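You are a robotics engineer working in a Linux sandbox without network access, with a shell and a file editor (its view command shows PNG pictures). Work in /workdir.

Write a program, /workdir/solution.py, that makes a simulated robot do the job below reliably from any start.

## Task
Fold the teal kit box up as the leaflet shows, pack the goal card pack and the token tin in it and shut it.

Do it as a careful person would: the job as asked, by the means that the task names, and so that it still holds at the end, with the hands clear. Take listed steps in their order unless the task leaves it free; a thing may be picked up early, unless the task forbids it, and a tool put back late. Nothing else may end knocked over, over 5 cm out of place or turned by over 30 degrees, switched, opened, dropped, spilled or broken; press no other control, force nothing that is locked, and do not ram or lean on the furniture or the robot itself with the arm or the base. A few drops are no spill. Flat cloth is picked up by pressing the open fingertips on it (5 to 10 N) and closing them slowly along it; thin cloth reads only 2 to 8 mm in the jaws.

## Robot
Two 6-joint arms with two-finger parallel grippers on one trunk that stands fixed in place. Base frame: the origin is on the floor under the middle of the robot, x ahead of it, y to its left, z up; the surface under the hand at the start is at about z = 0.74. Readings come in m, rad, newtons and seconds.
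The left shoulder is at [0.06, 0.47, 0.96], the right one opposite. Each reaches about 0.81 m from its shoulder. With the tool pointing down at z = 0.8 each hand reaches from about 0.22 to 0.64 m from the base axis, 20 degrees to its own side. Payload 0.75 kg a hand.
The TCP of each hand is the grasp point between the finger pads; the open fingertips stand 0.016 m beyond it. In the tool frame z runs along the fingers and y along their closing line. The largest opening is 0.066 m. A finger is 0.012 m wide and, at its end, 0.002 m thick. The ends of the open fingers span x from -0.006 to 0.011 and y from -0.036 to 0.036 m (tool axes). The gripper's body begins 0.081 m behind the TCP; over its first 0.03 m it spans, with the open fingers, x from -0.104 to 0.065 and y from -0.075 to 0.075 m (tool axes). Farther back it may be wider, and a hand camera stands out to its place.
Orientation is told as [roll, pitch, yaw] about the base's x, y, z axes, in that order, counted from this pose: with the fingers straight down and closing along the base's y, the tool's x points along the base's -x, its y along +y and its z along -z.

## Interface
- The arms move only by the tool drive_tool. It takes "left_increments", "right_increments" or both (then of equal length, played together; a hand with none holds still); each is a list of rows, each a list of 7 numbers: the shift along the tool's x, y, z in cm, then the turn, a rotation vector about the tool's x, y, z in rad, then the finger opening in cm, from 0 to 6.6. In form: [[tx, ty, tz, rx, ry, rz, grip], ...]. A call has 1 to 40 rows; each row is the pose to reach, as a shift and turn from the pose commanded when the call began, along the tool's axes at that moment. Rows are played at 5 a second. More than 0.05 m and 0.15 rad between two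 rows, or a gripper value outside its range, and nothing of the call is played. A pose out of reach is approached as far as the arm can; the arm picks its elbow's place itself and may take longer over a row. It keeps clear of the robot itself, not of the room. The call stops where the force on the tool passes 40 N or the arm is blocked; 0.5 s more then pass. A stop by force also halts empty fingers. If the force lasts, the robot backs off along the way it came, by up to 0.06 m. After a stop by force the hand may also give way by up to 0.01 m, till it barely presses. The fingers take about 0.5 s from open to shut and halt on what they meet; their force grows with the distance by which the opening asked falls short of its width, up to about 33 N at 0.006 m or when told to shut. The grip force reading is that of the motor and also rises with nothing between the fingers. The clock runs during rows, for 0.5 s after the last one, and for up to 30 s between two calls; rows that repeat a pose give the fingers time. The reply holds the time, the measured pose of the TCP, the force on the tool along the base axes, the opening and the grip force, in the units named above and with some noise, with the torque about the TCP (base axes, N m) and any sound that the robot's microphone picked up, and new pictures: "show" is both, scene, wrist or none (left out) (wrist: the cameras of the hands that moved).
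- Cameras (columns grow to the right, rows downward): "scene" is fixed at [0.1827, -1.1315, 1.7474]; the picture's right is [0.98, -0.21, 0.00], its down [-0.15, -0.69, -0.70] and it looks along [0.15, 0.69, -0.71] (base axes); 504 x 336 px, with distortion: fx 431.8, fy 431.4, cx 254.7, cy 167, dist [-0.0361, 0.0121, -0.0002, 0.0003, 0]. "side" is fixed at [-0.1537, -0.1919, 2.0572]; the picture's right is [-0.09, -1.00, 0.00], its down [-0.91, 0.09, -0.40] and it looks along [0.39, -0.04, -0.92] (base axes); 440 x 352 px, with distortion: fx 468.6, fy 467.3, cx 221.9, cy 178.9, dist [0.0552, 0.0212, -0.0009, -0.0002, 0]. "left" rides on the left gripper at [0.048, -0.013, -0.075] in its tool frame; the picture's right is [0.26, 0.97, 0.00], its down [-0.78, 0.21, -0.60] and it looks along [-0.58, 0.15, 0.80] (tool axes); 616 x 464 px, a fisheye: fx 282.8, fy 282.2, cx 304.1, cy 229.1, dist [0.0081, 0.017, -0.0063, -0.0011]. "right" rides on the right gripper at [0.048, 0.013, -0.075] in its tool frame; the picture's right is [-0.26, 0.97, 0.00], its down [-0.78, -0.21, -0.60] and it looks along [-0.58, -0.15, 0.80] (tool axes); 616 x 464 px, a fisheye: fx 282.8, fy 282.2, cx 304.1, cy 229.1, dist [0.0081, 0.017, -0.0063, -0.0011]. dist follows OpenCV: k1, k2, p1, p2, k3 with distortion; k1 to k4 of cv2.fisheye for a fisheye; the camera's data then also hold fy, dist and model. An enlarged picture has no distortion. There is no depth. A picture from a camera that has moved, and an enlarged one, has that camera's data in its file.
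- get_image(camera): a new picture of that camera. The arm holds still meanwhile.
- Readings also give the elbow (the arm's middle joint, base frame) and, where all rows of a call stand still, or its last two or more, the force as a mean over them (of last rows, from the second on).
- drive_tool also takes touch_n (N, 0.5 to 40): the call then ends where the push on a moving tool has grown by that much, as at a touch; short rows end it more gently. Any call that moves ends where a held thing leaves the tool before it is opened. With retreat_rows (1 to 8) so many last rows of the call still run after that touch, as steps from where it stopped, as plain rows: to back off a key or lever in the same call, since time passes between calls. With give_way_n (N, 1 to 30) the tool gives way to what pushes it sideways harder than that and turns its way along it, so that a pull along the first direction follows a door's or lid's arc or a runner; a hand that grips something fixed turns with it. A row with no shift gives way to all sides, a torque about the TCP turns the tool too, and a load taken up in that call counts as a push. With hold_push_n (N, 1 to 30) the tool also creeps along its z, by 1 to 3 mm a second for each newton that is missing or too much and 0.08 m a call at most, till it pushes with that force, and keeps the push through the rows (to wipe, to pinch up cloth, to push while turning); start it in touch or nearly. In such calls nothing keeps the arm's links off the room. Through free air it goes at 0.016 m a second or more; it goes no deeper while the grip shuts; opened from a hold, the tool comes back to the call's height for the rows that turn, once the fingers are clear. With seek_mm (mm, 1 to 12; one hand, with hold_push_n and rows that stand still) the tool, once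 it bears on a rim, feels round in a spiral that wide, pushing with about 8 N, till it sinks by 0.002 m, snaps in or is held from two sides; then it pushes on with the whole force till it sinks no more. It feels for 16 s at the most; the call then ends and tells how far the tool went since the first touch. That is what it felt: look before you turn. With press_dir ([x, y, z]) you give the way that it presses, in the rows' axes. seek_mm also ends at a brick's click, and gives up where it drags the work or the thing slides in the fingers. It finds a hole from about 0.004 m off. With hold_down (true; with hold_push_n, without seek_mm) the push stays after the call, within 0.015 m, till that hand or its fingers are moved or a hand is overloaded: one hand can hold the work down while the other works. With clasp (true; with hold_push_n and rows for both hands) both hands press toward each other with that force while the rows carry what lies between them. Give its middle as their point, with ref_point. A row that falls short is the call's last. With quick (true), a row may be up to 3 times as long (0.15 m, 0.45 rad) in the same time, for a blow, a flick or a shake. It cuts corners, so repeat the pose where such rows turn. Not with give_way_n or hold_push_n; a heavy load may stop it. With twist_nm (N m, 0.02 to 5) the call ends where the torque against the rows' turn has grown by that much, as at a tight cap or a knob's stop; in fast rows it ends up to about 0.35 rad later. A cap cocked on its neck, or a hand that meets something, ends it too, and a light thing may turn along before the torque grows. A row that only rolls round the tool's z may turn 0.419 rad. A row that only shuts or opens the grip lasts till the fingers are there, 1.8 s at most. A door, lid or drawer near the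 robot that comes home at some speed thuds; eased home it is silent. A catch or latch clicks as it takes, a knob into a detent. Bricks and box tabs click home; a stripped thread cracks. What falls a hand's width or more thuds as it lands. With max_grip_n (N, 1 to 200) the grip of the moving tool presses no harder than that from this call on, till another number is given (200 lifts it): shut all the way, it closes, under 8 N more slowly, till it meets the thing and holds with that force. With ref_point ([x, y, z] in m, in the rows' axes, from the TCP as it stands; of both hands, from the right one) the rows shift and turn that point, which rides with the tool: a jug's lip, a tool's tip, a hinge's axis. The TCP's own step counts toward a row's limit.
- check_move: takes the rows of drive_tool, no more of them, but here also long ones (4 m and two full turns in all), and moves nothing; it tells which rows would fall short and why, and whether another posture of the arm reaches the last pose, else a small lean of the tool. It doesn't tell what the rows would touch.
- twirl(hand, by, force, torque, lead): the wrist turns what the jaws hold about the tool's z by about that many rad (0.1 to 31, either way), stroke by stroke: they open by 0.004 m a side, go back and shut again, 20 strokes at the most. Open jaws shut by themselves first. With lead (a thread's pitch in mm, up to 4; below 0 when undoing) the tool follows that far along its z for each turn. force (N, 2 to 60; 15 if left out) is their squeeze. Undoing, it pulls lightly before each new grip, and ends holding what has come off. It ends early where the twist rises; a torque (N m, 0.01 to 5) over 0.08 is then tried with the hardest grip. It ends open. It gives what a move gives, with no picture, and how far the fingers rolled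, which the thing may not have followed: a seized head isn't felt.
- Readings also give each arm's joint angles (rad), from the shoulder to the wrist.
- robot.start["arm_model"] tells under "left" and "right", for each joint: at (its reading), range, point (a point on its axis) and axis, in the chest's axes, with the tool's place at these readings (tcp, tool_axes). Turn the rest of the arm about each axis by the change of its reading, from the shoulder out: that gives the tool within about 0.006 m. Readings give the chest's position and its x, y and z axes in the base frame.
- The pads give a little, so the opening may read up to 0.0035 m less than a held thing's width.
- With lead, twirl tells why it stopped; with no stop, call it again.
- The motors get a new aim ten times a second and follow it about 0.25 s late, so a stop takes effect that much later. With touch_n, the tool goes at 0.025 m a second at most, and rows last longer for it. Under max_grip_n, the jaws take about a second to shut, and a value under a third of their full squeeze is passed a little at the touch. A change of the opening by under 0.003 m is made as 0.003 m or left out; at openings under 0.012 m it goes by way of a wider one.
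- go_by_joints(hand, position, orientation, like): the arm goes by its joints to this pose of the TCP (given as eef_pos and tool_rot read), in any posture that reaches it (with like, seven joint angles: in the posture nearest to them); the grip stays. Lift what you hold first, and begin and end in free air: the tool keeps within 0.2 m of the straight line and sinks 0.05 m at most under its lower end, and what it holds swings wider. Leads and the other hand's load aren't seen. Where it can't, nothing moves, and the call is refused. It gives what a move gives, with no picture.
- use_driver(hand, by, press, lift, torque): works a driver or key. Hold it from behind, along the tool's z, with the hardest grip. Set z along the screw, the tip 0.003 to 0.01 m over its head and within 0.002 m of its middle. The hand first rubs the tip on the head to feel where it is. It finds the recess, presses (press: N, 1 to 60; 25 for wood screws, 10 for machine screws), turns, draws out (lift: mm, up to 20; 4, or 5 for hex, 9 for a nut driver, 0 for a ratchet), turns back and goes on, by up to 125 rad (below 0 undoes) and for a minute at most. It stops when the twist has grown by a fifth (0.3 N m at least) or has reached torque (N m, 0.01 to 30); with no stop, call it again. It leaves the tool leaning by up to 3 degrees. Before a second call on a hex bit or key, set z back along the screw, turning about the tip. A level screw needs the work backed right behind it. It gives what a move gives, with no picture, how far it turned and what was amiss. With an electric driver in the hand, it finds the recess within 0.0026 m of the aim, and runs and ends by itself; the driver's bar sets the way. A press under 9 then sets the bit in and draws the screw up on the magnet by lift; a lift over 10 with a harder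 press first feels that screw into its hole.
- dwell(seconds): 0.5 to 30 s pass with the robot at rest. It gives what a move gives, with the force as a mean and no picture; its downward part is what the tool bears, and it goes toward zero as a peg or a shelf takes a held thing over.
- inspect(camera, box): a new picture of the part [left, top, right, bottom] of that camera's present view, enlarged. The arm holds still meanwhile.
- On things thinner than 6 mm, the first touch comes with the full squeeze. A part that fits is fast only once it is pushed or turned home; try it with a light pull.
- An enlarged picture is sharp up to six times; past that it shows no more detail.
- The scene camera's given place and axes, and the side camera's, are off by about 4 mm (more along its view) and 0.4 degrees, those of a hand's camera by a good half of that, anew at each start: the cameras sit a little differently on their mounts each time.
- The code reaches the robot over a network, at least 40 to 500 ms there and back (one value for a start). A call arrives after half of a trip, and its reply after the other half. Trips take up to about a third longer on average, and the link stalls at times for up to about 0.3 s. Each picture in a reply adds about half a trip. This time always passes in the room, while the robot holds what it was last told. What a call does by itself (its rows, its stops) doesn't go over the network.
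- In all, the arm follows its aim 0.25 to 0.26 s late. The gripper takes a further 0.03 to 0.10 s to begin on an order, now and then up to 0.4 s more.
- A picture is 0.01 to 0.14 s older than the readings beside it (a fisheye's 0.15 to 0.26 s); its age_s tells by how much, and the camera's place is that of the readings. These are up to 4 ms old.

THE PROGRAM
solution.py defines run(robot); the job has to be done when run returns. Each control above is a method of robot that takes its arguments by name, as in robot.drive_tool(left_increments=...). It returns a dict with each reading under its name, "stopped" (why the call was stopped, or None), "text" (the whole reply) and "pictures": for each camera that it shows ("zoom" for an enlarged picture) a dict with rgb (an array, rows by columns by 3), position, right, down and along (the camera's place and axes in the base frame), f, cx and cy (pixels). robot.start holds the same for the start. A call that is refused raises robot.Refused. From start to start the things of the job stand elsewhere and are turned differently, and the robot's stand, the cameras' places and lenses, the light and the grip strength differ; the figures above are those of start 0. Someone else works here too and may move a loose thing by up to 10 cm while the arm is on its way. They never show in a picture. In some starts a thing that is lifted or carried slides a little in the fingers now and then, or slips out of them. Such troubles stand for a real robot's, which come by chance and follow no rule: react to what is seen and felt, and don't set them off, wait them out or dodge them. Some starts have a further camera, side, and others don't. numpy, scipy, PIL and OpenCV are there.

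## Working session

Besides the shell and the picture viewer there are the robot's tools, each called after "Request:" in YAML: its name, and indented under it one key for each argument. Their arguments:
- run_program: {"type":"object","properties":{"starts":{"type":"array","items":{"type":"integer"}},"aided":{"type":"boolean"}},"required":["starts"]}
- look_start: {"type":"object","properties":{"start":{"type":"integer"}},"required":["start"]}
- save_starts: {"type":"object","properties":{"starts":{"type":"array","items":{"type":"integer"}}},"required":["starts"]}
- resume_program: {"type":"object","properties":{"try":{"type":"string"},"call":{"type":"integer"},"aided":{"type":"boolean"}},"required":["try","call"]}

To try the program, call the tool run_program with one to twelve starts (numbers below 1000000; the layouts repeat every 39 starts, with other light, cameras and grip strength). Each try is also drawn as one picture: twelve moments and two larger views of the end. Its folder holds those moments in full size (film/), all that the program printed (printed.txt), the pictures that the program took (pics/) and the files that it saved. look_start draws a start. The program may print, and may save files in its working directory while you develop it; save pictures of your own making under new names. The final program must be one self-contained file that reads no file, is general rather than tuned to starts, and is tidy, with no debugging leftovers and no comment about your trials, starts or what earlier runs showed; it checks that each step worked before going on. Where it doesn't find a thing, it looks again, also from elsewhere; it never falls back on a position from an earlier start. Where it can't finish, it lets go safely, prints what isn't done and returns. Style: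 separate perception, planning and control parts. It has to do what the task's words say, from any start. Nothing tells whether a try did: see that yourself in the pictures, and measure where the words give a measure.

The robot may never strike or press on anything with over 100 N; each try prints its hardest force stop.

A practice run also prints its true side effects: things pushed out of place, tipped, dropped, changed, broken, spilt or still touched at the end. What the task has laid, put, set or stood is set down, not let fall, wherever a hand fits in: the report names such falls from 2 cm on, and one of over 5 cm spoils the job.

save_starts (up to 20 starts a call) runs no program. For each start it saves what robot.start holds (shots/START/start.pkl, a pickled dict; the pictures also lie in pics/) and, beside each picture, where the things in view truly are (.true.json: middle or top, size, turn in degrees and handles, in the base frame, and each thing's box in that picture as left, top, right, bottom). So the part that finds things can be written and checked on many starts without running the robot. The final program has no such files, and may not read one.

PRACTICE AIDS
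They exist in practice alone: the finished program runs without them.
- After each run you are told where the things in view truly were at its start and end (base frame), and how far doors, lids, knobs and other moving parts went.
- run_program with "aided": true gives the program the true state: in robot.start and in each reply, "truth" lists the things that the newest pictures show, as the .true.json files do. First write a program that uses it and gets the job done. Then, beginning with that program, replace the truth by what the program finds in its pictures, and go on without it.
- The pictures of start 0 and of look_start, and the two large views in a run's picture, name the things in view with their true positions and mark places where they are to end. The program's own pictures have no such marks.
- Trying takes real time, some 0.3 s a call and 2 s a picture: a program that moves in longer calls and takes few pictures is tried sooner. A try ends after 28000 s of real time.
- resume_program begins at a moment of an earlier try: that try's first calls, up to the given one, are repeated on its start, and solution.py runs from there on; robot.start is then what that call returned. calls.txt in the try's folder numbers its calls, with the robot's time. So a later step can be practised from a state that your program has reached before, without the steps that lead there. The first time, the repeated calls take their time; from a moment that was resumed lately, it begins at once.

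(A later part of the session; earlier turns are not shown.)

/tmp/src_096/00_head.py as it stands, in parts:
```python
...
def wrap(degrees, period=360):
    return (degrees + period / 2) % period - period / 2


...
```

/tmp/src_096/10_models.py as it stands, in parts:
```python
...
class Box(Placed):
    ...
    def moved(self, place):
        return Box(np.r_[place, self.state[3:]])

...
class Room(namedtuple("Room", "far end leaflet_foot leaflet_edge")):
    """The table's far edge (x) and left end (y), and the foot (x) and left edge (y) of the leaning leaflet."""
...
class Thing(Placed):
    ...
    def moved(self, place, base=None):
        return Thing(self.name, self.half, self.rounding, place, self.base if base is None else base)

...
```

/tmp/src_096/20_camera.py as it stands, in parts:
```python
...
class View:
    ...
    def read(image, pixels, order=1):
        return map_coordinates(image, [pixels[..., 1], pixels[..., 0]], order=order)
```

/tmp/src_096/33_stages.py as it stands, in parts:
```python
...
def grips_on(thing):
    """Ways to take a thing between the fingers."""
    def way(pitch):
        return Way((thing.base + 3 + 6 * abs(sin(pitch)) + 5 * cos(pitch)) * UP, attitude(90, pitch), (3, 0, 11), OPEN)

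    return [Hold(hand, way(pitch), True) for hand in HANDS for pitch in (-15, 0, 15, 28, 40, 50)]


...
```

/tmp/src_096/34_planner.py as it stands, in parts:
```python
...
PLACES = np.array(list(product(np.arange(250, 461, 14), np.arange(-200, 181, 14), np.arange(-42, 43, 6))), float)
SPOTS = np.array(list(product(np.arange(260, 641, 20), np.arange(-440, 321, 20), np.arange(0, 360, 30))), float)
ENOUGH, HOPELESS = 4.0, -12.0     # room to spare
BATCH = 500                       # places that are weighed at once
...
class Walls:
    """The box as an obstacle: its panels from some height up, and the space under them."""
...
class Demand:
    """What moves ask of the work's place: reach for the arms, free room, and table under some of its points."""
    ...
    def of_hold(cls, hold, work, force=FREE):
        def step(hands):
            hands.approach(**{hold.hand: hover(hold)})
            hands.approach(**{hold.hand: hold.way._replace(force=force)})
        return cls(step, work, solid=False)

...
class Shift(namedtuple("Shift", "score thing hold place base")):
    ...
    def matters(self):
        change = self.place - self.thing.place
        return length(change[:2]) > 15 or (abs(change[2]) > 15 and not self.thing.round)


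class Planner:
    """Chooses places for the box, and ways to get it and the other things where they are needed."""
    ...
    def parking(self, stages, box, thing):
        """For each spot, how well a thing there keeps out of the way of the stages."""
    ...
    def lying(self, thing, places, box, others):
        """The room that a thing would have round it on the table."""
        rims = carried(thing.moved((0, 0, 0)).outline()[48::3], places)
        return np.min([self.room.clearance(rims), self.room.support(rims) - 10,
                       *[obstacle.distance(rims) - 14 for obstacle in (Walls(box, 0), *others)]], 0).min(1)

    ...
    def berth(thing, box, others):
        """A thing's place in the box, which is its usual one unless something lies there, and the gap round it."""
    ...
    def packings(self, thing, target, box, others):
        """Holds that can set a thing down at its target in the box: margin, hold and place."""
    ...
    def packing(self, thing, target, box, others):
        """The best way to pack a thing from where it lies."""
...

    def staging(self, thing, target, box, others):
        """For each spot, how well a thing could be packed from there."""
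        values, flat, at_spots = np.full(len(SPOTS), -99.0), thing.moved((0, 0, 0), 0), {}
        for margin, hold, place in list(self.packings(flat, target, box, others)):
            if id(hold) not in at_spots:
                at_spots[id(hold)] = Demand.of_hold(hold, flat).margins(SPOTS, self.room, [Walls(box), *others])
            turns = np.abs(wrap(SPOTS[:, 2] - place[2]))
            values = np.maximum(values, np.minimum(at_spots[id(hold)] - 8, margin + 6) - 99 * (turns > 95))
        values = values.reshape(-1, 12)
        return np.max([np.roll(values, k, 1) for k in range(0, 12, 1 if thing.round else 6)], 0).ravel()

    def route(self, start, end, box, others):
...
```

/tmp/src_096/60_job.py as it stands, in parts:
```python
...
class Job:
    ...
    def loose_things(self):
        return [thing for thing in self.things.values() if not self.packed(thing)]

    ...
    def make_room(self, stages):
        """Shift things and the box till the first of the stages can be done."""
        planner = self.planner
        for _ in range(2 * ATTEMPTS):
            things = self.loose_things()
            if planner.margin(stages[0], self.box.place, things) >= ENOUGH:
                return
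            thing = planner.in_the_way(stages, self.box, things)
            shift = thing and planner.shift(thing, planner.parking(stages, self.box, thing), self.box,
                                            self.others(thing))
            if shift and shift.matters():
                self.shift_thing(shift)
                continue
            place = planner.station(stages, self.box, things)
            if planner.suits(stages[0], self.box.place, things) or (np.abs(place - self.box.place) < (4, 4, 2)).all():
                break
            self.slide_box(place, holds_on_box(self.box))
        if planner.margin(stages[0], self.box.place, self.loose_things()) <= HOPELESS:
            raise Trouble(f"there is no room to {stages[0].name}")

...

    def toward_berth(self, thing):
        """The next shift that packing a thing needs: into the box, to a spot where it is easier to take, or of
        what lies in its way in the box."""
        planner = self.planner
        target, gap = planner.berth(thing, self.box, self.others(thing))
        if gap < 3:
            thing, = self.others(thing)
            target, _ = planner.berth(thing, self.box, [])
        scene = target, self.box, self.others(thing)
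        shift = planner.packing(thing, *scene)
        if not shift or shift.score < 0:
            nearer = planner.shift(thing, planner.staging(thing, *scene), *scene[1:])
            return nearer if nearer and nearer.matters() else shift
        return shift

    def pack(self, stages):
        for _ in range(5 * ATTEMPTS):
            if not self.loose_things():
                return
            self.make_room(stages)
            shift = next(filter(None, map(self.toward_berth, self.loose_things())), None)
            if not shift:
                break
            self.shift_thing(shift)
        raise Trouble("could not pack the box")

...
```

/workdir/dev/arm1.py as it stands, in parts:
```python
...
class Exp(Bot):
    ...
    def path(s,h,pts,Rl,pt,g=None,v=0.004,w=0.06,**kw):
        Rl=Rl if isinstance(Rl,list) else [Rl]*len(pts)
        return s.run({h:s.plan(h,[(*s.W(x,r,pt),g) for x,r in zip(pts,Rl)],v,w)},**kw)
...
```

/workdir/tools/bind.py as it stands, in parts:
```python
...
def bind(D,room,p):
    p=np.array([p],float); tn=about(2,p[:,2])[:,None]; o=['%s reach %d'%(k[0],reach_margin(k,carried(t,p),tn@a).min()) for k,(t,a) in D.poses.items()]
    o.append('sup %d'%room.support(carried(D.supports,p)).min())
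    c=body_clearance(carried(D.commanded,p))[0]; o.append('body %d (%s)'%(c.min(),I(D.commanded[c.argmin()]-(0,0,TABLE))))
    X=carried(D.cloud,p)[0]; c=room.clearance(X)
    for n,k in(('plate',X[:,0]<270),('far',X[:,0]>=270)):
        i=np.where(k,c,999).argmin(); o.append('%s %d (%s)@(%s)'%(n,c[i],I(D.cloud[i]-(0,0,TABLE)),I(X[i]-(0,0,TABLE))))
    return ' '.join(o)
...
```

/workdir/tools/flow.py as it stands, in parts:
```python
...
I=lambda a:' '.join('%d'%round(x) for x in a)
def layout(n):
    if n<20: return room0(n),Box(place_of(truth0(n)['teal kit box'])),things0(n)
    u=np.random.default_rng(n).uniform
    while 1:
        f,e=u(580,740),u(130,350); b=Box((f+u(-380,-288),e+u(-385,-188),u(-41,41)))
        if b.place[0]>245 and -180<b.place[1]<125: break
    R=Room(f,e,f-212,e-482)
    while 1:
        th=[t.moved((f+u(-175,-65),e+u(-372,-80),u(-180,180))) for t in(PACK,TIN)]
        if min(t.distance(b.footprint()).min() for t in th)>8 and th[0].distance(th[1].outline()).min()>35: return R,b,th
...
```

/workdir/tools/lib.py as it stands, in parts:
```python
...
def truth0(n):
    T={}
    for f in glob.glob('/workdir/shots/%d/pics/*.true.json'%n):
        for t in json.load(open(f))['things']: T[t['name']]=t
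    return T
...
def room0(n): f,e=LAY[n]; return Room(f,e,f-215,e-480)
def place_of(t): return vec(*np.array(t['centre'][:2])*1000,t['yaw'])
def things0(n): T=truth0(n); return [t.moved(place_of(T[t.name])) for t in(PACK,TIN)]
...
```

```bash
cd /workdir && cat src/26_scene.py; grep -n "def room0" -A12 tools/lib.py; cat > /tmp/x.py <<'E'
exec(open('/workdir/tools/flow.py').read().split('for n in map')[0])
import glob
for f in sorted(glob.glob('runs/099_*/out.txt')+glob.glob('runs/096_*/out.txt')):
    n=int(f.split('start')[1].split('/')[0]); l=open(f).readline().split()
    if len(l)>5: print(f[5:8],n,n%39,I(room0(n%39)),'|',I(np.array(l[2:6],float)-room0(n%39)))
E
python3 /tmp/x.py
```

```text
def plane(xs, ys, height=0.0):
    x, y = np.meshgrid(xs, ys, indexing="ij")
    return np.dstack([x, y, np.full(x.shape, TABLE + height)])


def colours(view, points):
    """The colours at points in the base frame; NaN where the camera doesn't see them."""
    pixels = view.project(points)
    rgb = np.stack([view.read(view.rgb[..., k], pixels) for k in range(3)], -1) + 1
    return np.where(view.read(view.known, pixels)[..., None] > 0.99, rgb, np.nan)


def wood_colour(views, blank):
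    """The table's colour round the blank."""
    points = plane(*[np.arange(-150, 151, 6) + c for c in blank.place[:2]])
    rgb = np.vstack([colours(view, points).reshape(-1, 3) for view in views])
    return np.median(rgb[rgb[:, 0] > rgb[:, 1]], 0)


def find_room(views, blank):
    """Find where the wooden top gives way to the wall and to the leaflet, which are bluer."""
    xs, ys = np.arange(220, 820, 3.0), np.arange(-500, 460, 3.0)
    points, votes = plane(xs, ys), 0
    for view in views:
        rgb = colours(view, points) / view.wood
        votes = votes + np.nan_to_num(np.sign(1.18 * rgb[..., 0] - rgb[..., 2]))
    covered = cKDTree(blank.footprint()).query(points)[0] < 12
    wood = np.where(covered, 0, np.sign(votes)) + 0.05

    def border(steps, profile):
        return steps[np.cumsum(profile).argmax()] + 1.5 * np.sign(steps[1] - steps[0])

    def band(steps, low, high):
        return (steps > low) & (steps < high)

    middle = blank.place[1]
    far = border(xs, wood[:, band(ys, middle - 10, middle + 120)].mean(1))
    left, right = ys > middle, ys < middle + 50
    end = border(ys[left], wood[band(xs, far - 70, far - 15)].mean(0)[left])
    edge = border(ys[right][::-1], wood[band(xs, far - 190, far - 90)].mean(0)[right][::-1])
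    foot = border(xs, wood[:, band(ys, edge - 110, edge - 15)].mean(1))
    return Room(far, end, foot, edge)


def thing_colour(view, thing):
    """How much each pixel looks like the tin's yellow top or the orange pack, from 0 to 1."""
    red, green, blue = np.moveaxis((view.rgb + 1) / view.wood, -1, 0)
    if thing.round:
        like = np.minimum((0.22 + 0.64 * green / red - blue / green) / 0.16, (green / red - 0.9) / 0.08)
        like = np.minimum(like, (1.6 - green / red) / 0.15)
    else:
        glaring = np.minimum((1.87 - green / red - blue / green) / 0.16, (view.rgb[..., 0] - 225) / 20)
        like = np.maximum((0.9 - green / red) / 0.16, np.minimum(glaring, (1.0 - green / red) / 0.06))
    like = np.clip(np.minimum(like, (view.rgb[..., 0] - 35) / 20), 0, 1).astype(np.float32)
    return cv2.morphologyEx(like, cv2.MORPH_CLOSE, np.ones((7, 7), np.uint8))


def spot_thing(views, maps, thing, xs, ys):
    """The place in a region at which the pictures show the most of the thing's colour."""
    points = plane(xs, ys, thing.base + THING_HEIGHT)
    pixels = [view.project(points) for view in views]
    seen = sum(view.read(view.known, p) for view, p in zip(views, pixels))
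    colour = sum(view.read(view.known * like, p) for view, like, p in zip(views, maps, pixels))
    share = cv2.GaussianBlur(colour, (0, 0), 4) / (cv2.GaussianBlur(seen, (0, 0), 4) + 0.25)
    return points.reshape(-1, 3)[share.argmax(), :2]


def rim_agreement(view, like, thing, places, width, box):
    """For each place, the sum of the colour steps across the thing's outline, and the weight of what is in view."""
    inner, outer = (thing.rim(inset + 3 * thing.round) for inset in (width, -width))
    on_edge = np.abs(inner / (*(thing.half - width), np.inf)) > 0.999
    facing = outer - inner if thing.round else np.sign(inner) * on_edge
    inner, outer, facing = (points @ about(2, -places[:, 2]) for points in (inner, outer, facing))
    shift = np.c_[places[:, :2], np.full(len(places), TABLE)][:, None]
    if not thing.round:
        shift = shift - THING_HEIGHT * UP * (((view.place - inner - shift) * facing).sum(-1, keepdims=True) > 0)
    inner, outer = inner + shift, outer + shift
    middle = inner[len(inner) // 2]
    clear = ~hidden(middle, -1, view.place, *box.frames())
    inner, outer = view.project(inner), view.project(outer)
    weight = view.read(view.known, inner) * view.read(view.known, outer) * clear
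    return (weight * (view.read(like, inner) - view.read(like, outer))).sum(1), weight.sum(1)


def find_thing(views, thing, box, room, near=None, least=0.55):
    """Find a thing on the table or in the box, or only near its last place; None if too little of its rim shows."""
    maps = [thing_colour(view, thing) for view in views]
    if near:
        xs, ys = (np.arange(-near, near + 1, 3.0) + c for c in thing.place[:2])
    else:
        xs, ys = np.arange(170, room.far, 3.0), np.arange(-560, room.end, 3.0)
    place = vec(*spot_thing(views, maps, thing, xs, ys), 0)
    on_box = thing.moved(place, 0).distance(box.points()).min() < -1
    thing = thing.moved(place, CARD * on_box)
    for step, reach, turn, count, width in ((6, 6, 15, 6, 6), (2, 3, 4, 3, 4), (0.7, 3, 1.3, 3, 3)):
        shifts = np.arange(-reach, reach + 1) * step
        turns = [0] if thing.round else np.arange(-count, count + 1) * turn
        places = place + np.array(list(product(shifts, shifts, turns)))
        steps, weights = np.sum([rim_agreement(view, like, thing, places, width, box)
                                 for view, like in zip(views, maps)], 0)
        best = (steps - 0.4 * weights).argmax()
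        place = places[best]
    return thing.moved(place) if steps[best] > least * weights[best] and weights[best] > 28 else None
19:def room0(n): f,e=LAY[n]; return Room(f,e,f-215,e-480)
20-def place_of(t): return vec(*np.array(t['centre'][:2])*1000,t['yaw'])
21-def things0(n): T=truth0(n); return [t.moved(place_of(T[t.name])) for t in(PACK,TIN)]
22-def looks(run):
23-    L,C=pickle.load(open((glob.glob('/workdir/runs/%s/looks.pkl'%run) or glob.glob('/workdir/runs/%s*/looks.pkl'%run))[0],'rb')); cal={}
24-    for h in C: cal[h]=Calibration.__new__(Calibration); vars(cal[h]).update(C[h])
25-    for l in L: l['pics']=[(h,p if np.ndim(p['rgb'])==3 else dict(p,rgb=cv2.imdecode(p['rgb'],1))) for h,p in l['pics']]
26-    for l in L: l['views']=lambda l=l:[View(p,cal[h]) for h,p in l['pics']]; l['truebox']=Box(l['guess']).folded({h:a for h,a in l['true'].items() if a is not None}).moved(place_of(l['T']['teal kit box']))
27-    return L
28-def crop(view,box,im,pad=12,size=420):
29-    px=view.project(box.outline()); lo=np.clip(px.min(0)-pad,0,None).astype(int); hi=(px.max(0)+pad).astype(int); c=im[lo[1]:hi[1],lo[0]:hi[0]]; k=size/max(c.shape[:2]); c=cv2.resize(c,None,fx=k,fy=k,interpolation=cv2.INTER_CUBIC)
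30-    o=np.zeros((size,size,3),np.uint8); o[:c.shape[0],:c.shape[1]]=c[:size,:size]; return o
096 11 11 690 220 475 -260 | 8 14 1 -8
096 18 18 700 140 485 -340 | 4 -8 -11 -18
096 41 2 645 225 430 -255 | -1 3 2 -9
096 42 3 670 280 455 -200 | -28 2 -21 -8
096 43 4 600 280 385 -200 | -4 2 5 4
096 44 5 590 285 375 -195 | 4 -1 5 -175
096 49 10 600 280 385 -200 | -6 -4 -5 -16
096 51 12 730 270 515 -210 | 10 18 15 -4
096 54 15 650 275 435 -205 | 0 7 9 -11
096 7 7 700 180 485 -300 | -2 2 7 -4
096 9 9 595 345 380 -135 | -1 -19 -6 -19
099 41 2 645 225 430 -255 | -3 3 2 -7
099 43 4 600 280 385 -200 | -6 2 5 4
099 44 5 590 285 375 -195 | 0 -1 -1 3
099 48 9 595 345 380 -135 | -5 -19 -8 -15
099 52 13 650 210 435 -270 | -12 18 -9 24
099 54 15 650 275 435 -205 | 0 3 9 -9
099 81 3 670 280 455 -200 | -32 -2 -27 -8
099 84 6 705 210 490 -270 | 5 -28 -4 -34
099 85 7 700 180 485 -300 | -4 0 3 0
099 87 9 595 345 380 -135 | -5 -15 -8 -13
```

```bash
cd /workdir && export OMP_NUM_THREADS=1; python3 - <<'E'
import sys; sys.path.insert(0,'/workdir/tools'); from sub import sub
sub('tools/flow.py',"""    if n<20: return room0(n),Box(place_of(truth0(n)['teal kit box'])),things0(n)
""","""    if n<20: return room0(n),Box(place_of(truth0(n)['teal kit box'])),things0(n)
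    if n==48: return Room(590,326,372,-150),Box((274,116,16)),[PACK.moved((512,20,57)),TIN.moved((434,198,0))]
    if n==87: return Room(590,330,372,-148),Box((275,117,17)),[PACK.moved((512,23,57)),TIN.moved((435,200,0))]
    if n>=1000:
        R,b,th=layout(n%100); g=np.random.default_rng(n); d=g.normal(0,1,3)*(4,4,1)
        return Room(*(np.array(R)+g.normal(0,1,4)*(7,10,6,8)+(-3,-4,0,-8))),b.moved(b.place+d),[t.moved(t.place+d) for t in th]
""")
E
(python3 tools/flow.py 48 > /tmp/a.txt &  python3 tools/flow.py 87 > /tmp/b.txt; wait); cat /tmp/a.txt /tmp/b.txt
cat > /tmp/x.py <<'E'
exec(open('/workdir/tools/flow.py').read().split('for n in map')[0])
R,b,th=layout(48); P=Planner(R)
print([(i,round(P.maps[s.name].max()),I(PLACES[P.maps[s.name].argmax()])) for i,s in enumerate(STAGES)])
v=P.parking(STAGES,b,th[0]); ly=P.lying(th[0].moved((0,0,0),0),SPOTS,b,[TIN.moved((540,160,0))])
V=np.minimum(v,ly).reshape(20,39,12).max(2)
print('    ',' '.join('%3d'%(y/10) for y in np.arange(-440,321,20)))
for x,row in zip(np.arange(260,641,20),V): print(x,' ',' '.join('%3d'%min(a,99) if a>-20 else '  .' for a in row))
E
python3 /tmp/x.py
```

```text
48 590 326 [tl50 54 16][gl27 50 0]> 0:m6> 1 2>FAIL there is no room to crease the near side 11s
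87 590 330 [tl50 54 16][gl14 50 4]> 0:m4> 1 2[gl14 48 0]>FAIL there is no room to crease the near side 16s
[(0, 10, '348 80 6'), (1, 21, '292 150 -30'), (2, 21, '292 150 -30'), (3, 32, '404 108 18'), (4, 32, '404 108 18'), (5, 3, '292 -4 -6'), (6, 11, '446 52 12'), (7, 21, '348 122 -30'), (8, 28, '432 52 0'), (9, 14, '306 52 -6'), (10, -5, '362 108 -18'), (11, 15, '320 -32 -36'), (12, 21, '362 -46 18'), (13, 27, '320 -46 6'), (14, 51, '348 52 -6'), (15, 11, '306 -4 12'), (16, 49, '348 136 0')]
     -44 -42 -40 -38 -36 -34 -32 -30 -28 -26 -24 -22 -20 -18 -16 -14 -12 -10  -8  -6  -4  -2   0   2   4   6   8  10  12  14  16  18  20  22  24  26  28  30  32
260    36  36  36  36  36  36  32  22  12   2  -7 -17 -17 -15 -13 -15 -14 -15 -15 -16 -16 -17 -17 -16 -16 -16 -15 -17 -16 -15 -17 -16 -16 -16 -17 -17 -16 -17   .
280    36  36  36  36  36  33  30  20  10   1  -6 -10  -9 -10 -10 -15 -16 -17 -17 -15 -17 -16 -17 -17 -16 -16 -17 -17 -17 -17 -16 -17 -17 -16 -17 -15 -17 -16   .
300    27  27  27  27  27  27  23  15  10   0  -8 -15 -16 -16 -12 -16 -16 -17 -17 -16 -16 -17 -17 -17 -16 -17 -17 -16 -17 -17 -17 -17 -17 -17 -16 -17 -17 -17   .
320    11  11  11  11  11  11  11  11   3   2  -2  -5  -6  -7 -14 -16 -15 -17 -17 -16 -17 -17 -16 -17 -17 -17 -17 -17 -16 -16 -17 -17 -17 -17 -16 -17 -17 -17   .
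340    -4  -4  -4  -4  -4  -4  -4  -4  -4  -4  -4  -4  -4  -5 -15 -14 -14 -16 -16 -16 -17 -17 -16 -17 -16 -17 -17 -17 -17 -16 -17 -17 -17 -17 -16 -17 -16 -17   .
360     .   .   .   .   .   .   .   .   .   .   .   .   .   .   . -15 -14 -15 -17 -16 -15 -17 -17 -16 -17 -17 -17 -17 -17 -16 -17 -16 -16 -17 -16 -17 -16 -15   .
380     .   .   .   .   .   .   .   .   .   .   .   .   .   .   .   . -13 -16 -16 -17 -16 -16 -17 -17 -17 -17 -17 -16 -17 -16 -17 -17 -16 -16 -17 -17 -17 -17   .
400     .   .   .   .   .   .   .   .   .   .   .   .   .   .   .   . -12 -16 -15 -17 -17 -17 -17 -17 -17 -16 -17 -17 -17 -17 -16 -17 -17 -17 -17 -15 -15 -15   .
420     .   .   .   .   .   .   .   .   .   .   .   .   .   .   .   . -12 -14 -15 -15 -15 -16 -15 -16 -16 -16 -15 -15 -16 -17 -17 -17 -16 -17 -17 -17 -16 -16   .
440     .   .   .   .   .   .   .   .   .   .   .   .   .   .   .   . -10 -12 -13 -16 -15 -16 -16 -15 -14 -16 -15 -16 -16 -14 -16 -16 -17 -16 -17 -17 -16 -16   .
460     .   .   .   .   .   .   .   .   .   .   .   .   .   .   .   . -12 -16 -14 -16 -15 -15 -13 -16 -15 -16 -15 -17 -16 -16 -15 -16 -16 -17 -16 -16 -15 -17   .
480     .   .   .   .   .   .   .   .   .   .   .   .   .   .   .   . -12 -14 -13 -15 -14 -16 -16 -15 -16 -15 -16 -14 -15 -16 -15 -16 -17 -15 -16 -16 -15 -14   .
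500     .   .   .   .   .   .   .   .   .   .   .   .   .   .   .   . -12 -16 -14 -12 -11 -16 -12 -15 -13 -14 -16 -15 -17   .   .   . -15 -16 -17 -15 -16 -15   .
520     .   .   .   .   .   .   .   .   .   .   .   .   .   .   .   . -10 -13  -9 -14 -13 -16 -16 -16 -16 -16 -16 -15   .   . -18   .   . -15 -15 -16 -17 -16   .
540     .   .   .   .   .   .   .   .   .   .   .   .   .   .   .   .  -8  -3  -2  -4  -4  -8 -11  -8 -10 -12 -14  -9   . -18 -12 -18   . -16 -17 -16 -16 -14   .
560     .   .   .   .   .   .   .   .   .   .   .   .   .   .   .   .   . -13 -13 -13 -13 -13 -13 -13 -13 -13 -13   .   .   .   .   .   .   . -13 -13 -15   .   .
580     .   .   .   .   .   .   .   .   .   .   .   .   .   .   .   .   .   .   .   .   .   .   .   .   .   .   .   .   .   .   .   .   .   .   .   .   .   .   .
600     .   .   .   .   .   .   .   .   .   .   .   .   .   .   .   .   .   .   .   .   .   .   .   .   .   .   .   .   .   .   .   .   .   .   .   .   .   .   .
620     .   .   .   .   .   .   .   .   .   .   .   .   .   .   .   .   .   .   .   .   .   .   .   .   .   .   .   .   .   .   .   .   .   .   .   .   .   .   .
640     .   .   .   .   .   .   .   .   .   .   .   .   .   .   .   .   .   .   .   .   .   .   .   .   .   .   .   .   .   .   .   .   .   .   .   .   .   .   .
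```

```bash
cd /workdir && export OMP_NUM_THREADS=1; python3 - <<'E'
import sys; sys.path.insert(0,'/workdir/tools'); from sub import sub
sub('src/34_planner.py','''    def staging(self, thing, target, box, others):
        """For each spot, how well a thing could be packed from there."""
        values, flat, at_spots = np.full(len(SPOTS), -99.0), thing.moved((0, 0, 0), 0), {}
        for margin, hold, place in list(self.packings(flat, target, box, others)):
            if id(hold) not in at_spots:
                at_spots[id(hold)] = Demand.of_hold(hold, flat).margins(SPOTS, self.room, [Walls(box), *others])
            turns = np.abs(wrap(SPOTS[:, 2] - place[2]))
            values = np.maximum(values, np.minimum(at_spots[id(hold)] - 8, margin + 6) - 99 * (turns > 95))
        values = values.reshape(-1, 12)
        return np.max([np.roll(values, k, 1) for k in range(0, 12, 1 if thing.round else 6)], 0).ravel()
''','''    def parkings(self, thing, values, box, others):
        """Holds that can set a thing down at spots of good value: margin, hold and place, the best for each yaw."""
        values = np.minimum(values, self.lying(thing, SPOTS, box, others))
        for hold in grips_on(thing):
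            margins = np.minimum(values, Demand.of_hold(hold, thing).margins(SPOTS, self.room, [Walls(box), *others]))
            best = YAWS * margins.reshape(-1, YAWS).argmax(0) + np.arange(YAWS)
            yield from ((margins[i] - 6, hold, SPOTS[i]) for i in best if margins[i] > 0)

    def by_stages(self, direct, thing, goals, box, others):
        """A direct shift if it is good, or else one to a spot from where one of the goals is easy to reach."""
        if direct and direct.score >= 0:
            return direct
        values, flat, at_spots = np.full(len(SPOTS), -99.0), thing.moved((0, 0, 0), 0), {}
        for margin, hold, place in list(goals):
            if id(hold) not in at_spots:
                at_spots[id(hold)] = Demand.of_hold(hold, flat).margins(SPOTS, self.room, [Walls(box), *others])
            turns = np.abs(wrap(SPOTS[:, 2] - place[2]))
            values = np.maximum(values, np.minimum(at_spots[id(hold)] - 8, margin + 6) - 99 * (turns > 95))
        rolls = range(0, YAWS, 1 if thing.round else YAWS // 2)
        values = np.max([np.roll(values.reshape(-1, YAWS), k, 1) for k in rolls], 0).ravel()
        first = self.shift(thing, values, box, others)
        better = first and first.matters() and (not direct or direct.base or first.score > direct.score)
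        return first if better else direct

    def toward_parking(self, thing, stages, box, others):
        """The next shift that gets a thing out of the way of the stages."""
        values = self.parking(stages, box, thing)
        goals = self.parkings(thing.moved((0, 0, 0), 0), values, box, others)
        return self.by_stages(self.shift(thing, values, box, others), thing, goals, box, others)

    def toward_berth(self, thing, box, others):
        """The next shift that gets a thing into the box, or that moves what lies in its way there."""
        target, gap = self.berth(thing, box, others)
        if gap < 3:
            thing, others = others[0], [thing]
            target, _ = self.berth(thing, box, [])
        goals = self.packings(thing.moved((0, 0, 0), 0), target, box, others)
        return self.by_stages(self.packing(thing, target, box, others), thing, goals, box, others)
''')
sub('src/34_planner.py','''SPOTS = np.array(list(product(np.arange(260, 641, 20), np.arange(-440, 321, 20), np.arange(0, 360, 30))), float)
''','''YAWS = 12
SPOTS = np.array(list(product(np.arange(260, 641, 20), np.arange(-440, 321, 20), np.arange(YAWS) * 360 / YAWS)))
''')
sub('src/60_job.py','''            shift = thing and planner.shift(thing, planner.parking(stages, self.box, thing), self.box,
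                                            self.others(thing))
''','''            shift = thing and planner.toward_parking(thing, stages, self.box, self.others(thing))
''')
s=open('src/60_job.py').read(); a=s.index('    def toward_berth'); b=s.index('    def pack(self')
open('src/60_job.py','w').write(s[:a]+s[b:])
sub('src/60_job.py','''            shift = next(filter(None, map(self.toward_berth, self.loose_things())), None)
''','''            shifts = (self.planner.toward_berth(thing, self.box, self.others(thing)) for thing in self.loose_things())
            shift = next(filter(None, shifts), None)
''')
E
(python3 tools/flow.py 48 9 > /tmp/a.txt &  python3 tools/flow.py 87 16 > /tmp/b.txt; wait); cat /tmp/a.txt /tmp/b.txt
```

```text
48 590 326 [tl27 44 -6][tr0 30 -30][gl27 46 -6][gr14 30 -42]> 0> 1 2> 3 4> 5:m2>(RM5)> 6:m7> 7> 8>> 9>>> 10:m-7> 11> 12 13> 14 pack>[gr0][tr14] 16 12s
9 595 345 [tl27 44 -6][gl27 50 6][gr40 50 2][gr27m-4 32 -32][tr0 32 -42]> 0:m7> 1 2> 3 4>(RM5) 5:m4> 6> 7> 8>> 9>>> 10:m-8> 11> 12 13> 14 pack>[gr0][tr0] 16 17s
87 590 330 [tl14 38 -8][tr0 30 -30][gl27 46 -6][gr14 30 -42]> 0> 1 2> 3 4> 5:m2>> 6> 7> 8>> 9>>> 10:m-5> 11> 12 13> 14 pack>[gr0][tr14] 16 12s
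16 595 335 [gr27 50 4][gr40m-5 32 -32][tl0 46 8][tr50 28 -42]> 0> 1 2> 3 4> 5:m5> 6> 7> 8>> 9>>> 10:m-2> 11> 12 13> 14 pack>[gr0][tr14] 16 14s
```

```bash
cd /workdir && export OMP_NUM_THREADS=1; python3 - <<'E'
import sys; sys.path.insert(0,'/workdir/tools'); from sub import sub
sub('src/60_job.py','''        for _ in range(2 * ATTEMPTS):
            things = self.loose_things()''','''        for _ in range(4 * ATTEMPTS):
            things = self.loose_things()''')
E
(python3 tools/flow.py $(seq 1000 1019) 1104 1105 1108 1109 1116 1119 > /tmp/a.txt &  python3 tools/flow.py $(seq 0 19) 1204 1205 1208 1209 1216 1219  > /tmp/b.txt; wait); cat /tmp/a.txt /tmp/b.txt | sed -E 's/> ?//g'; cat tools/bind.py
```

```text
1000 651 223 01 23 4 56 789101112 13 14 pack[gr27][tl27] 16 5s
1001 655 226 01 23 4 5:m76:m7 7:m78(h-4) 9101112 13 14 pack[grP35 52 -14][gr0][tl14] 16 9s
1002 643 209 01 23 456789101112 13 14 pack[gr27][tl40] 16 5s
1003 664 275 [gl40 60 8]0 1 23 4 56 7:m58(h0) 910(sw1) 1112 13 14 pack[gl40 34 -14][gr0][tl14] 16 12s
1004 597 288 [tr50 28 -34][gr0 32 -44]01 2(h0) 3 4(h0) 56789101112 1314 pack[gr0][tr14] 16 8s
1005 586 291 [tr40 28 -34][gr14m0 30 -44]01 2(h0)(h-12) 3 45:m6678910:m11112 1314 pack[gr0][tr14] 16 11s
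1006 715 212 0 1 23 4 56 789101112 13 14 pack[grP35 54 -18][gr0][tl27]16 11s
1007 703 181 0 1 2(h-1) 3 4 56789101112 13 14 pack[grP35 54 -16][gr0][tl27]16 10s
1008 603 262 [tl0 44 8][tr40 32 -30][gr0 30 -40]0(h-2) 1 23 45678910:m71112 1314 pack[gr0][tr14] 16 11s
1009 591 348 [tl14 38 -8][gl40 48 -2][gr14 30 -30][tr0 26 -38]0:m71 23 4(RM5) 5:m76789(RM7)10:m-11112 1314 pack[gr0][tr14] 16 12s
1010 589 282 [gr27 50 -6]0:m7[gr14 50 -10]1 23:m7 4:m7(sw-3) 5:m76:m7 78910:m61112 1314 pack[gr27][tl27 46 6][tl14]16 21s
1011 689 231 0 1 23 4 56 789101112 13 14 pack[grP35 52 -14][gr0][tl27] 16 8s
1012 710 241  0:m71 23 4 5 6789101112 13 14 pack[gl27m0][tr27]16 4s
1013 659 211 01 2(h0) 3 456:m678:m79101112 13 14 pack[gl27 52 14][gl14][tr14] 16 11s
1014 639 338 [tl27 50 -4][tr14 36 -30](h-9) 01 23:m3 4:m356 78910:m4(h-4) 1112 13 14 pack[glP35 48 8][gl0][tr14] 16 16s
1015 655 269 [gr27 36 -34][tl40 60 10]0 1 23 4 56 789101112 13 14 pack[gr0][tl40 52 10][tl14] 16 12s
1016 599 335 [gr27 50 4][tl0 40 12][tr40 32 -30][gr40m-5 30 -40]01 23 45:m6678910:m-111112 1314 pack[gr0][tr14] 16 16s
1017 704 223 0 1 23 4 56 78 9101112 13 14 pack[gr14][tr40 54 -8][tr14]16 10s
1018 701 131 0 1 23 4 56 789101112 13 14 pack[grP35 56 -22][gr0][tr14]16 11s
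1019 648 324 0:m71 2(h-7) 3:m7 4:m7 5:m7678:m4(h-4) 9(h-4)10:m7(h-4) 11:m712 13 14 pack[glP14 50 12][gl14][tl14 52 16][tl14] 16 18s
1104 607 282 [tl0 46 8][tr50 30 -30][gr0 32 -40]01 23 45678910:m61112 13 14 pack[gr0][tr14] 16 11s
1105 590 281 [tr40 28 -34][gr14m0 30 -44]01 2(h-7) 3 45:m7678910:m51112 1314 pack[gr0][tr14] 16 11s
1108 589 292 [tl0 44 8][tr40 32 -34][gl40 46 -6][gr0 32 -44]01 23 45:m7678910:m11112 1314 pack[gr0][tr0] 16:m5 14s
1109 592 323 [tl14 38 -8][tr0 32 -28][gl40 48 -2][gr14 30 -38]01 23 4(RM2) 5:m4678910:m-51112 1314 pack[gr0][tr0] 16 12s
1116 588 312 [gr27 50 4][gr40m-5 32 -32][tl0 46 8][tr50 28 -42]01 23 4(RM5) 5:m2678910:m-31112 1314 pack[gr0][tr14] 16:m4 15s
1119 651 338 01 2(h-7) 3:m6 4:m6 5:m6678:m2(h-7) 9(h-4)10:m7(h-4) 1112 13 14 pack[glP14 50 12][gl0][tl14 52 16][tl14] 16 18s
0 640 225 01 23 4 5:m66 78910(h0) 1112 13 14 pack[gr27][tl27] 16 5s
1 650 245 01 2(h-7) 3 4 5:m56 78(h-1) 9101112 13 14 pack[grP35 52 -14][gr0][tl14] 16 9s
2 645 225 01 23 456789101112 13 14 pack[gr27][tl40] 16 6s
3 670 280 [gl40 60 6]01 23 4 56 78910:m6(h-6) 1112 13 14 pack[gl40 46 -6][gr0][tl14] 16 12s
4 600 280 [tr50 30 -30][gr0 32 -40]01 23 456789101112 1314 pack[gr0][tr0] 16 8s
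5 590 285 [tr50 28 -34][gr14m1 30 -44]01 2(h-7) 3 4(h-5) 5:m6678910:m-21112 1314 pack[gr0][tr14] 16 11s
6 705 210 0 1 23 4 56789101112 13 14 pack[grP35 52 -14][gr0][tl27]16 10s
7 700 180 0 1 23 4 56789101112 13 14 pack[grP37 52 -14][gr0][tl27]16 10s
8 595 290 [tl0 44 8][tr40 32 -34][gr0 32 -44]01 23 45:m6678910:m01112 1314 pack[gr0][tr14] 16 11s
9 595 345 [tl27 44 -6][gl27 50 6][gr40 50 2][gr27m-4 32 -32][tr0 32 -42]0:m71 23 4(RM5) 5:m4678910:m-81112 1314 pack[gr0][tr0] 16 17s
10 600 280 [gr27 52 -4][gr27m-3 30 -30]01 2(h-4) 3 4(h-6) 56:m7 78(h-7) 910:m51112 1314 pack[gr0][tl14] 16 11s
11 690 220 0 1 23 4 56 789101112 13 14 pack[grP35 52 -14][gr0][tl27] 16 8s
12 730 270 0 1 23 4 5 6789101112 13 14 pack[gl27 54 18][gl0][tr27]16 13s
13 650 210 01 2(h-3) 3 456:m278:m6910:m71112 13 14 pack[gl40 52 14][gl0m-1][tr14] 16 19s
14 645 340 [tl27 50 -4][tr14 36 -32](h-8) 01 23 4 5:m66 78910:m71112 13 14 pack[glP35 50 12][gl0][tr0] 16 15s
15 650 275 [gr27 36 -34][tl27 58 10]01 23 456 789101112 13 14 pack[gr0][tl27 52 10][tl14] 16 12s
16 595 335 [gr27 50 4][gr40m-5 32 -32][tl0 46 8][tr50 28 -42]01 23 45:m5678910:m-21112 1314 pack[gr0][tr14] 16 16s
17 700 220 0 1 23 4 56 78 9101112 13 14 pack[gr14][tr40 54 -8][tr14]16 11s
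18 700 140 0 1 23 4 56 789101112 13 14 pack[grP35 56 -22][gr0][tr14]16 12s
19 645 335 01 2(h-7) 3:m7 4:m7 5:m7678:m3(h-4) 9(h-4)10:m5(h0) 1112 13 14 pack[glP14 50 12][gl14][tl14 50 24][tl14] 16 17s
1204 594 283 [tr50 30 -36][gr0 26 -44]01 2(h-4) 3 4(h-1) 56789101112 1314 pack[gr14][tr0] 16 7s
1205 588 270 [tr40 28 -34][gr14m-1 30 -44]01 2(h-10) 3 45:m6678910:m11112 1314 pack[gr0][tr14]16 10s
1208 583 295 [tr50 28 -36][gr0 30 -44]01 2(h-15) 3 45:m3678910:m71112 1314 pack[gr0][tr14] 16:m4 8s
1209 580 348 [tl14 38 -8][gl40 48 -2][gr14m-1 30 -30][tr0 32 -40]0:m51 23 45:m0678910:m-171112 1314 pack[gr0][tr14]16 16s
1216 585 324 [tl0 40 12][tr40 32 -30][gr27 50 4][gr40m-5 32 -40]01 23 45:m4678910:m-111112 1314 pack[gr0][tr0] 16 15s
1219 647 320 01 2(h-7) 3 4 5678:m4(h-4) 9(h-4)10:m0(h-4) 11:m612 13 14 pack[glP14 50 12][gl14][tl14 52 24][tl14] 16 17s
"""bind.py START STAGE: best place without things and what binds there"""
exec(open('/workdir/tools/lib.py').read())
I=lambda a:' '.join('%d'%round(x) for x in a)
def bind(D,room,p):
    p=np.array([p],float); tn=about(2,p[:,2])[:,None]; o=['%s reach %d'%(k[0],reach_margin(k,carried(t,p),tn@a).min()) for k,(t,a) in D.poses.items()]
    o.append('sup %d'%room.support(carried(D.supports,p)).min())
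    c=body_clearance(carried(D.commanded,p))[0]; o.append('body %d (%s)'%(c.min(),I(D.commanded[c.argmin()]-(0,0,TABLE))))
    X=carried(D.cloud,p)[0]; c=room.clearance(X)
    for n,k in(('plate',X[:,0]<270),('far',X[:,0]>=270)):
        i=np.where(k,c,999).argmin(); o.append('%s %d (%s)@(%s)'%(n,c[i],I(D.cloud[i]-(0,0,TABLE)),I(X[i]-(0,0,TABLE))))
    return ' '.join(o)
if __name__=='__main__':
  for n in map(int,sys.argv[1].split(',')):
    room=room0(n); P=Planner(room)
    for i in map(int,sys.argv[2:]):
        st=STAGES[i]; m=P.maps[st.name]; p=PLACES[m.argmax()]; print(n,I(room),i,'m%d'%m.max(),I(p),bind(P.demands[st.name],room,p))
```

```bash
cd /workdir && export OMP_NUM_THREADS=1; cat > /tmp/x.py <<'E'
__name__='x'
exec(open('/workdir/tools/bind.py').read())
for R in (Room(590,326,372,-150),Room(595,345,380,-135),Room(580,348,372,-140),Room(595,335,380,-145),Room(590,285,375,-195)):
    P=Planner(R)
    for i in (5,10):
        st=STAGES[i]; m=P.maps[st.name]; p=PLACES[m.argmax()]
        around = p + np.array(list(product((0, -4, 4, -8, 8), (0, -4, 4, -8, 8), (0, -3, 3))))
        mm=P.demands[st.name].margins(around,R); p=around[mm.argmax()]
        print(I(R),i,'m%d'%mm.max(),I(p),bind(P.demands[st.name],R,p))
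E
python3 /tmp/x.py; grep -h -A8 "^9 lock\|^8 lock\|^10 lock" runs/096_start9/out.txt | cut -c1-160; grep -h "^[0-9]* room" runs/*start16/out.txt runs/*start55/out.txt runs/*start94/out.txt
```

```text
590 326 372 -150 5 m3 296 -4 -6 l reach 11 r reach 24 sup 167 body 22 (-75 -142 99) plate 7 (-90 -105 42)@(196 -99 42) far 3 (79 -152 1)@(359 -163 1)
590 326 372 -150 10 m-3 362 108 -21 l reach 44 r reach -3 sup 63 body -1 (-161 -79 96) plate 5 (-161 -79 115)@(183 92 115) far -1 (163 -214 100)@(437 -150 100)
595 345 380 -135 5 m3 292 -32 -6 l reach 6 r reach 18 sup 158 body 18 (-75 -142 99) plate 3 (-90 -105 42)@(192 -127 42) far 5 (84 -104 1)@(365 -144 1)
595 345 380 -135 10 m-1 362 16 -24 l reach 65 r reach -1 sup 178 body -1 (-161 -79 96) plate 5 (-161 -79 115)@(183 9 115) far -1 (163 -183 88)@(436 -218 88)
580 348 372 -140 5 m3 292 -4 -6 l reach 10 r reach 23 sup 173 body 18 (-75 -142 99) plate 3 (-90 -105 42)@(192 -99 42) far 3 (243 131 207)@(547 101 207)
580 348 372 -140 10 m-5 366 6 -27 l reach 59 r reach -5 sup 194 body 1 (-161 -79 96) plate 7 (-161 -79 115)@(187 9 115) far -5 (75 -123 1)@(377 -138 1)
595 335 380 -145 5 m5 302 16 -6 l reach 5 r reach 31 sup 168 body 28 (-75 -142 99) plate 12 (-90 -105 42)@(202 -79 42) far 5 (79 -152 1)@(365 -143 1)
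595 335 380 -145 10 m-1 362 10 -24 l reach 64 r reach 0 sup 174 body -1 (-161 -79 96) plate 5 (-161 -79 115)@(183 3 115) far -1 (163 -183 88)@(436 -224 88)
590 285 375 -195 5 m7 296 -24 -6 l reach 8 r reach 21 sup 167 body 22 (-75 -142 99) plate 7 (-90 -105 42)@(196 -119 42) far 9 (243 131 207)@(551 81 207)
590 285 375 -195 10 m5 368 98 -18 l reach 47 r reach 7 sup 30 body 5 (-161 -79 96) plate 9 (-161 -79 115)@(190 72 115) far 7 (163 -248 122)@(447 -188 122)
8 lock the front wall
  slide to (366 104 -21)
  hover 91>96 d18
  834 see (365 103 -21) moved (-1 -1 0) true(368 103 -21 z1 t0) s90
  slide to (365 103 -21)
  857 see (362 105 -21) moved (-3 2 0) true(365 105 -21 z1 t0) Ffe=94/80 s90
  slide to (362 105 -21)
  880 see (361 106 -22) moved (-1 0 0) true(364 106 -21 z1 t0) Ffe=80/80 s90
  act m-5 more 0
39 room 596 324 390 -162 box 265 -5 33 (263 -2 32 z0 t0) (486 18 -40) (481 186 0)
39 room 596 326 390 -162 box 265 -5 33 (263 -2 32 z0 t0) (486 18 -40) (481 186 0)
39 room 596 326 390 -162 box 265 -5 33 (263 -2 32 z0 t0) (487 18 -40) (482 186 0)grep: runs/*start55/out.txt: No such file or directory
grep: runs/*start94/out.txt: No such file or directory
```

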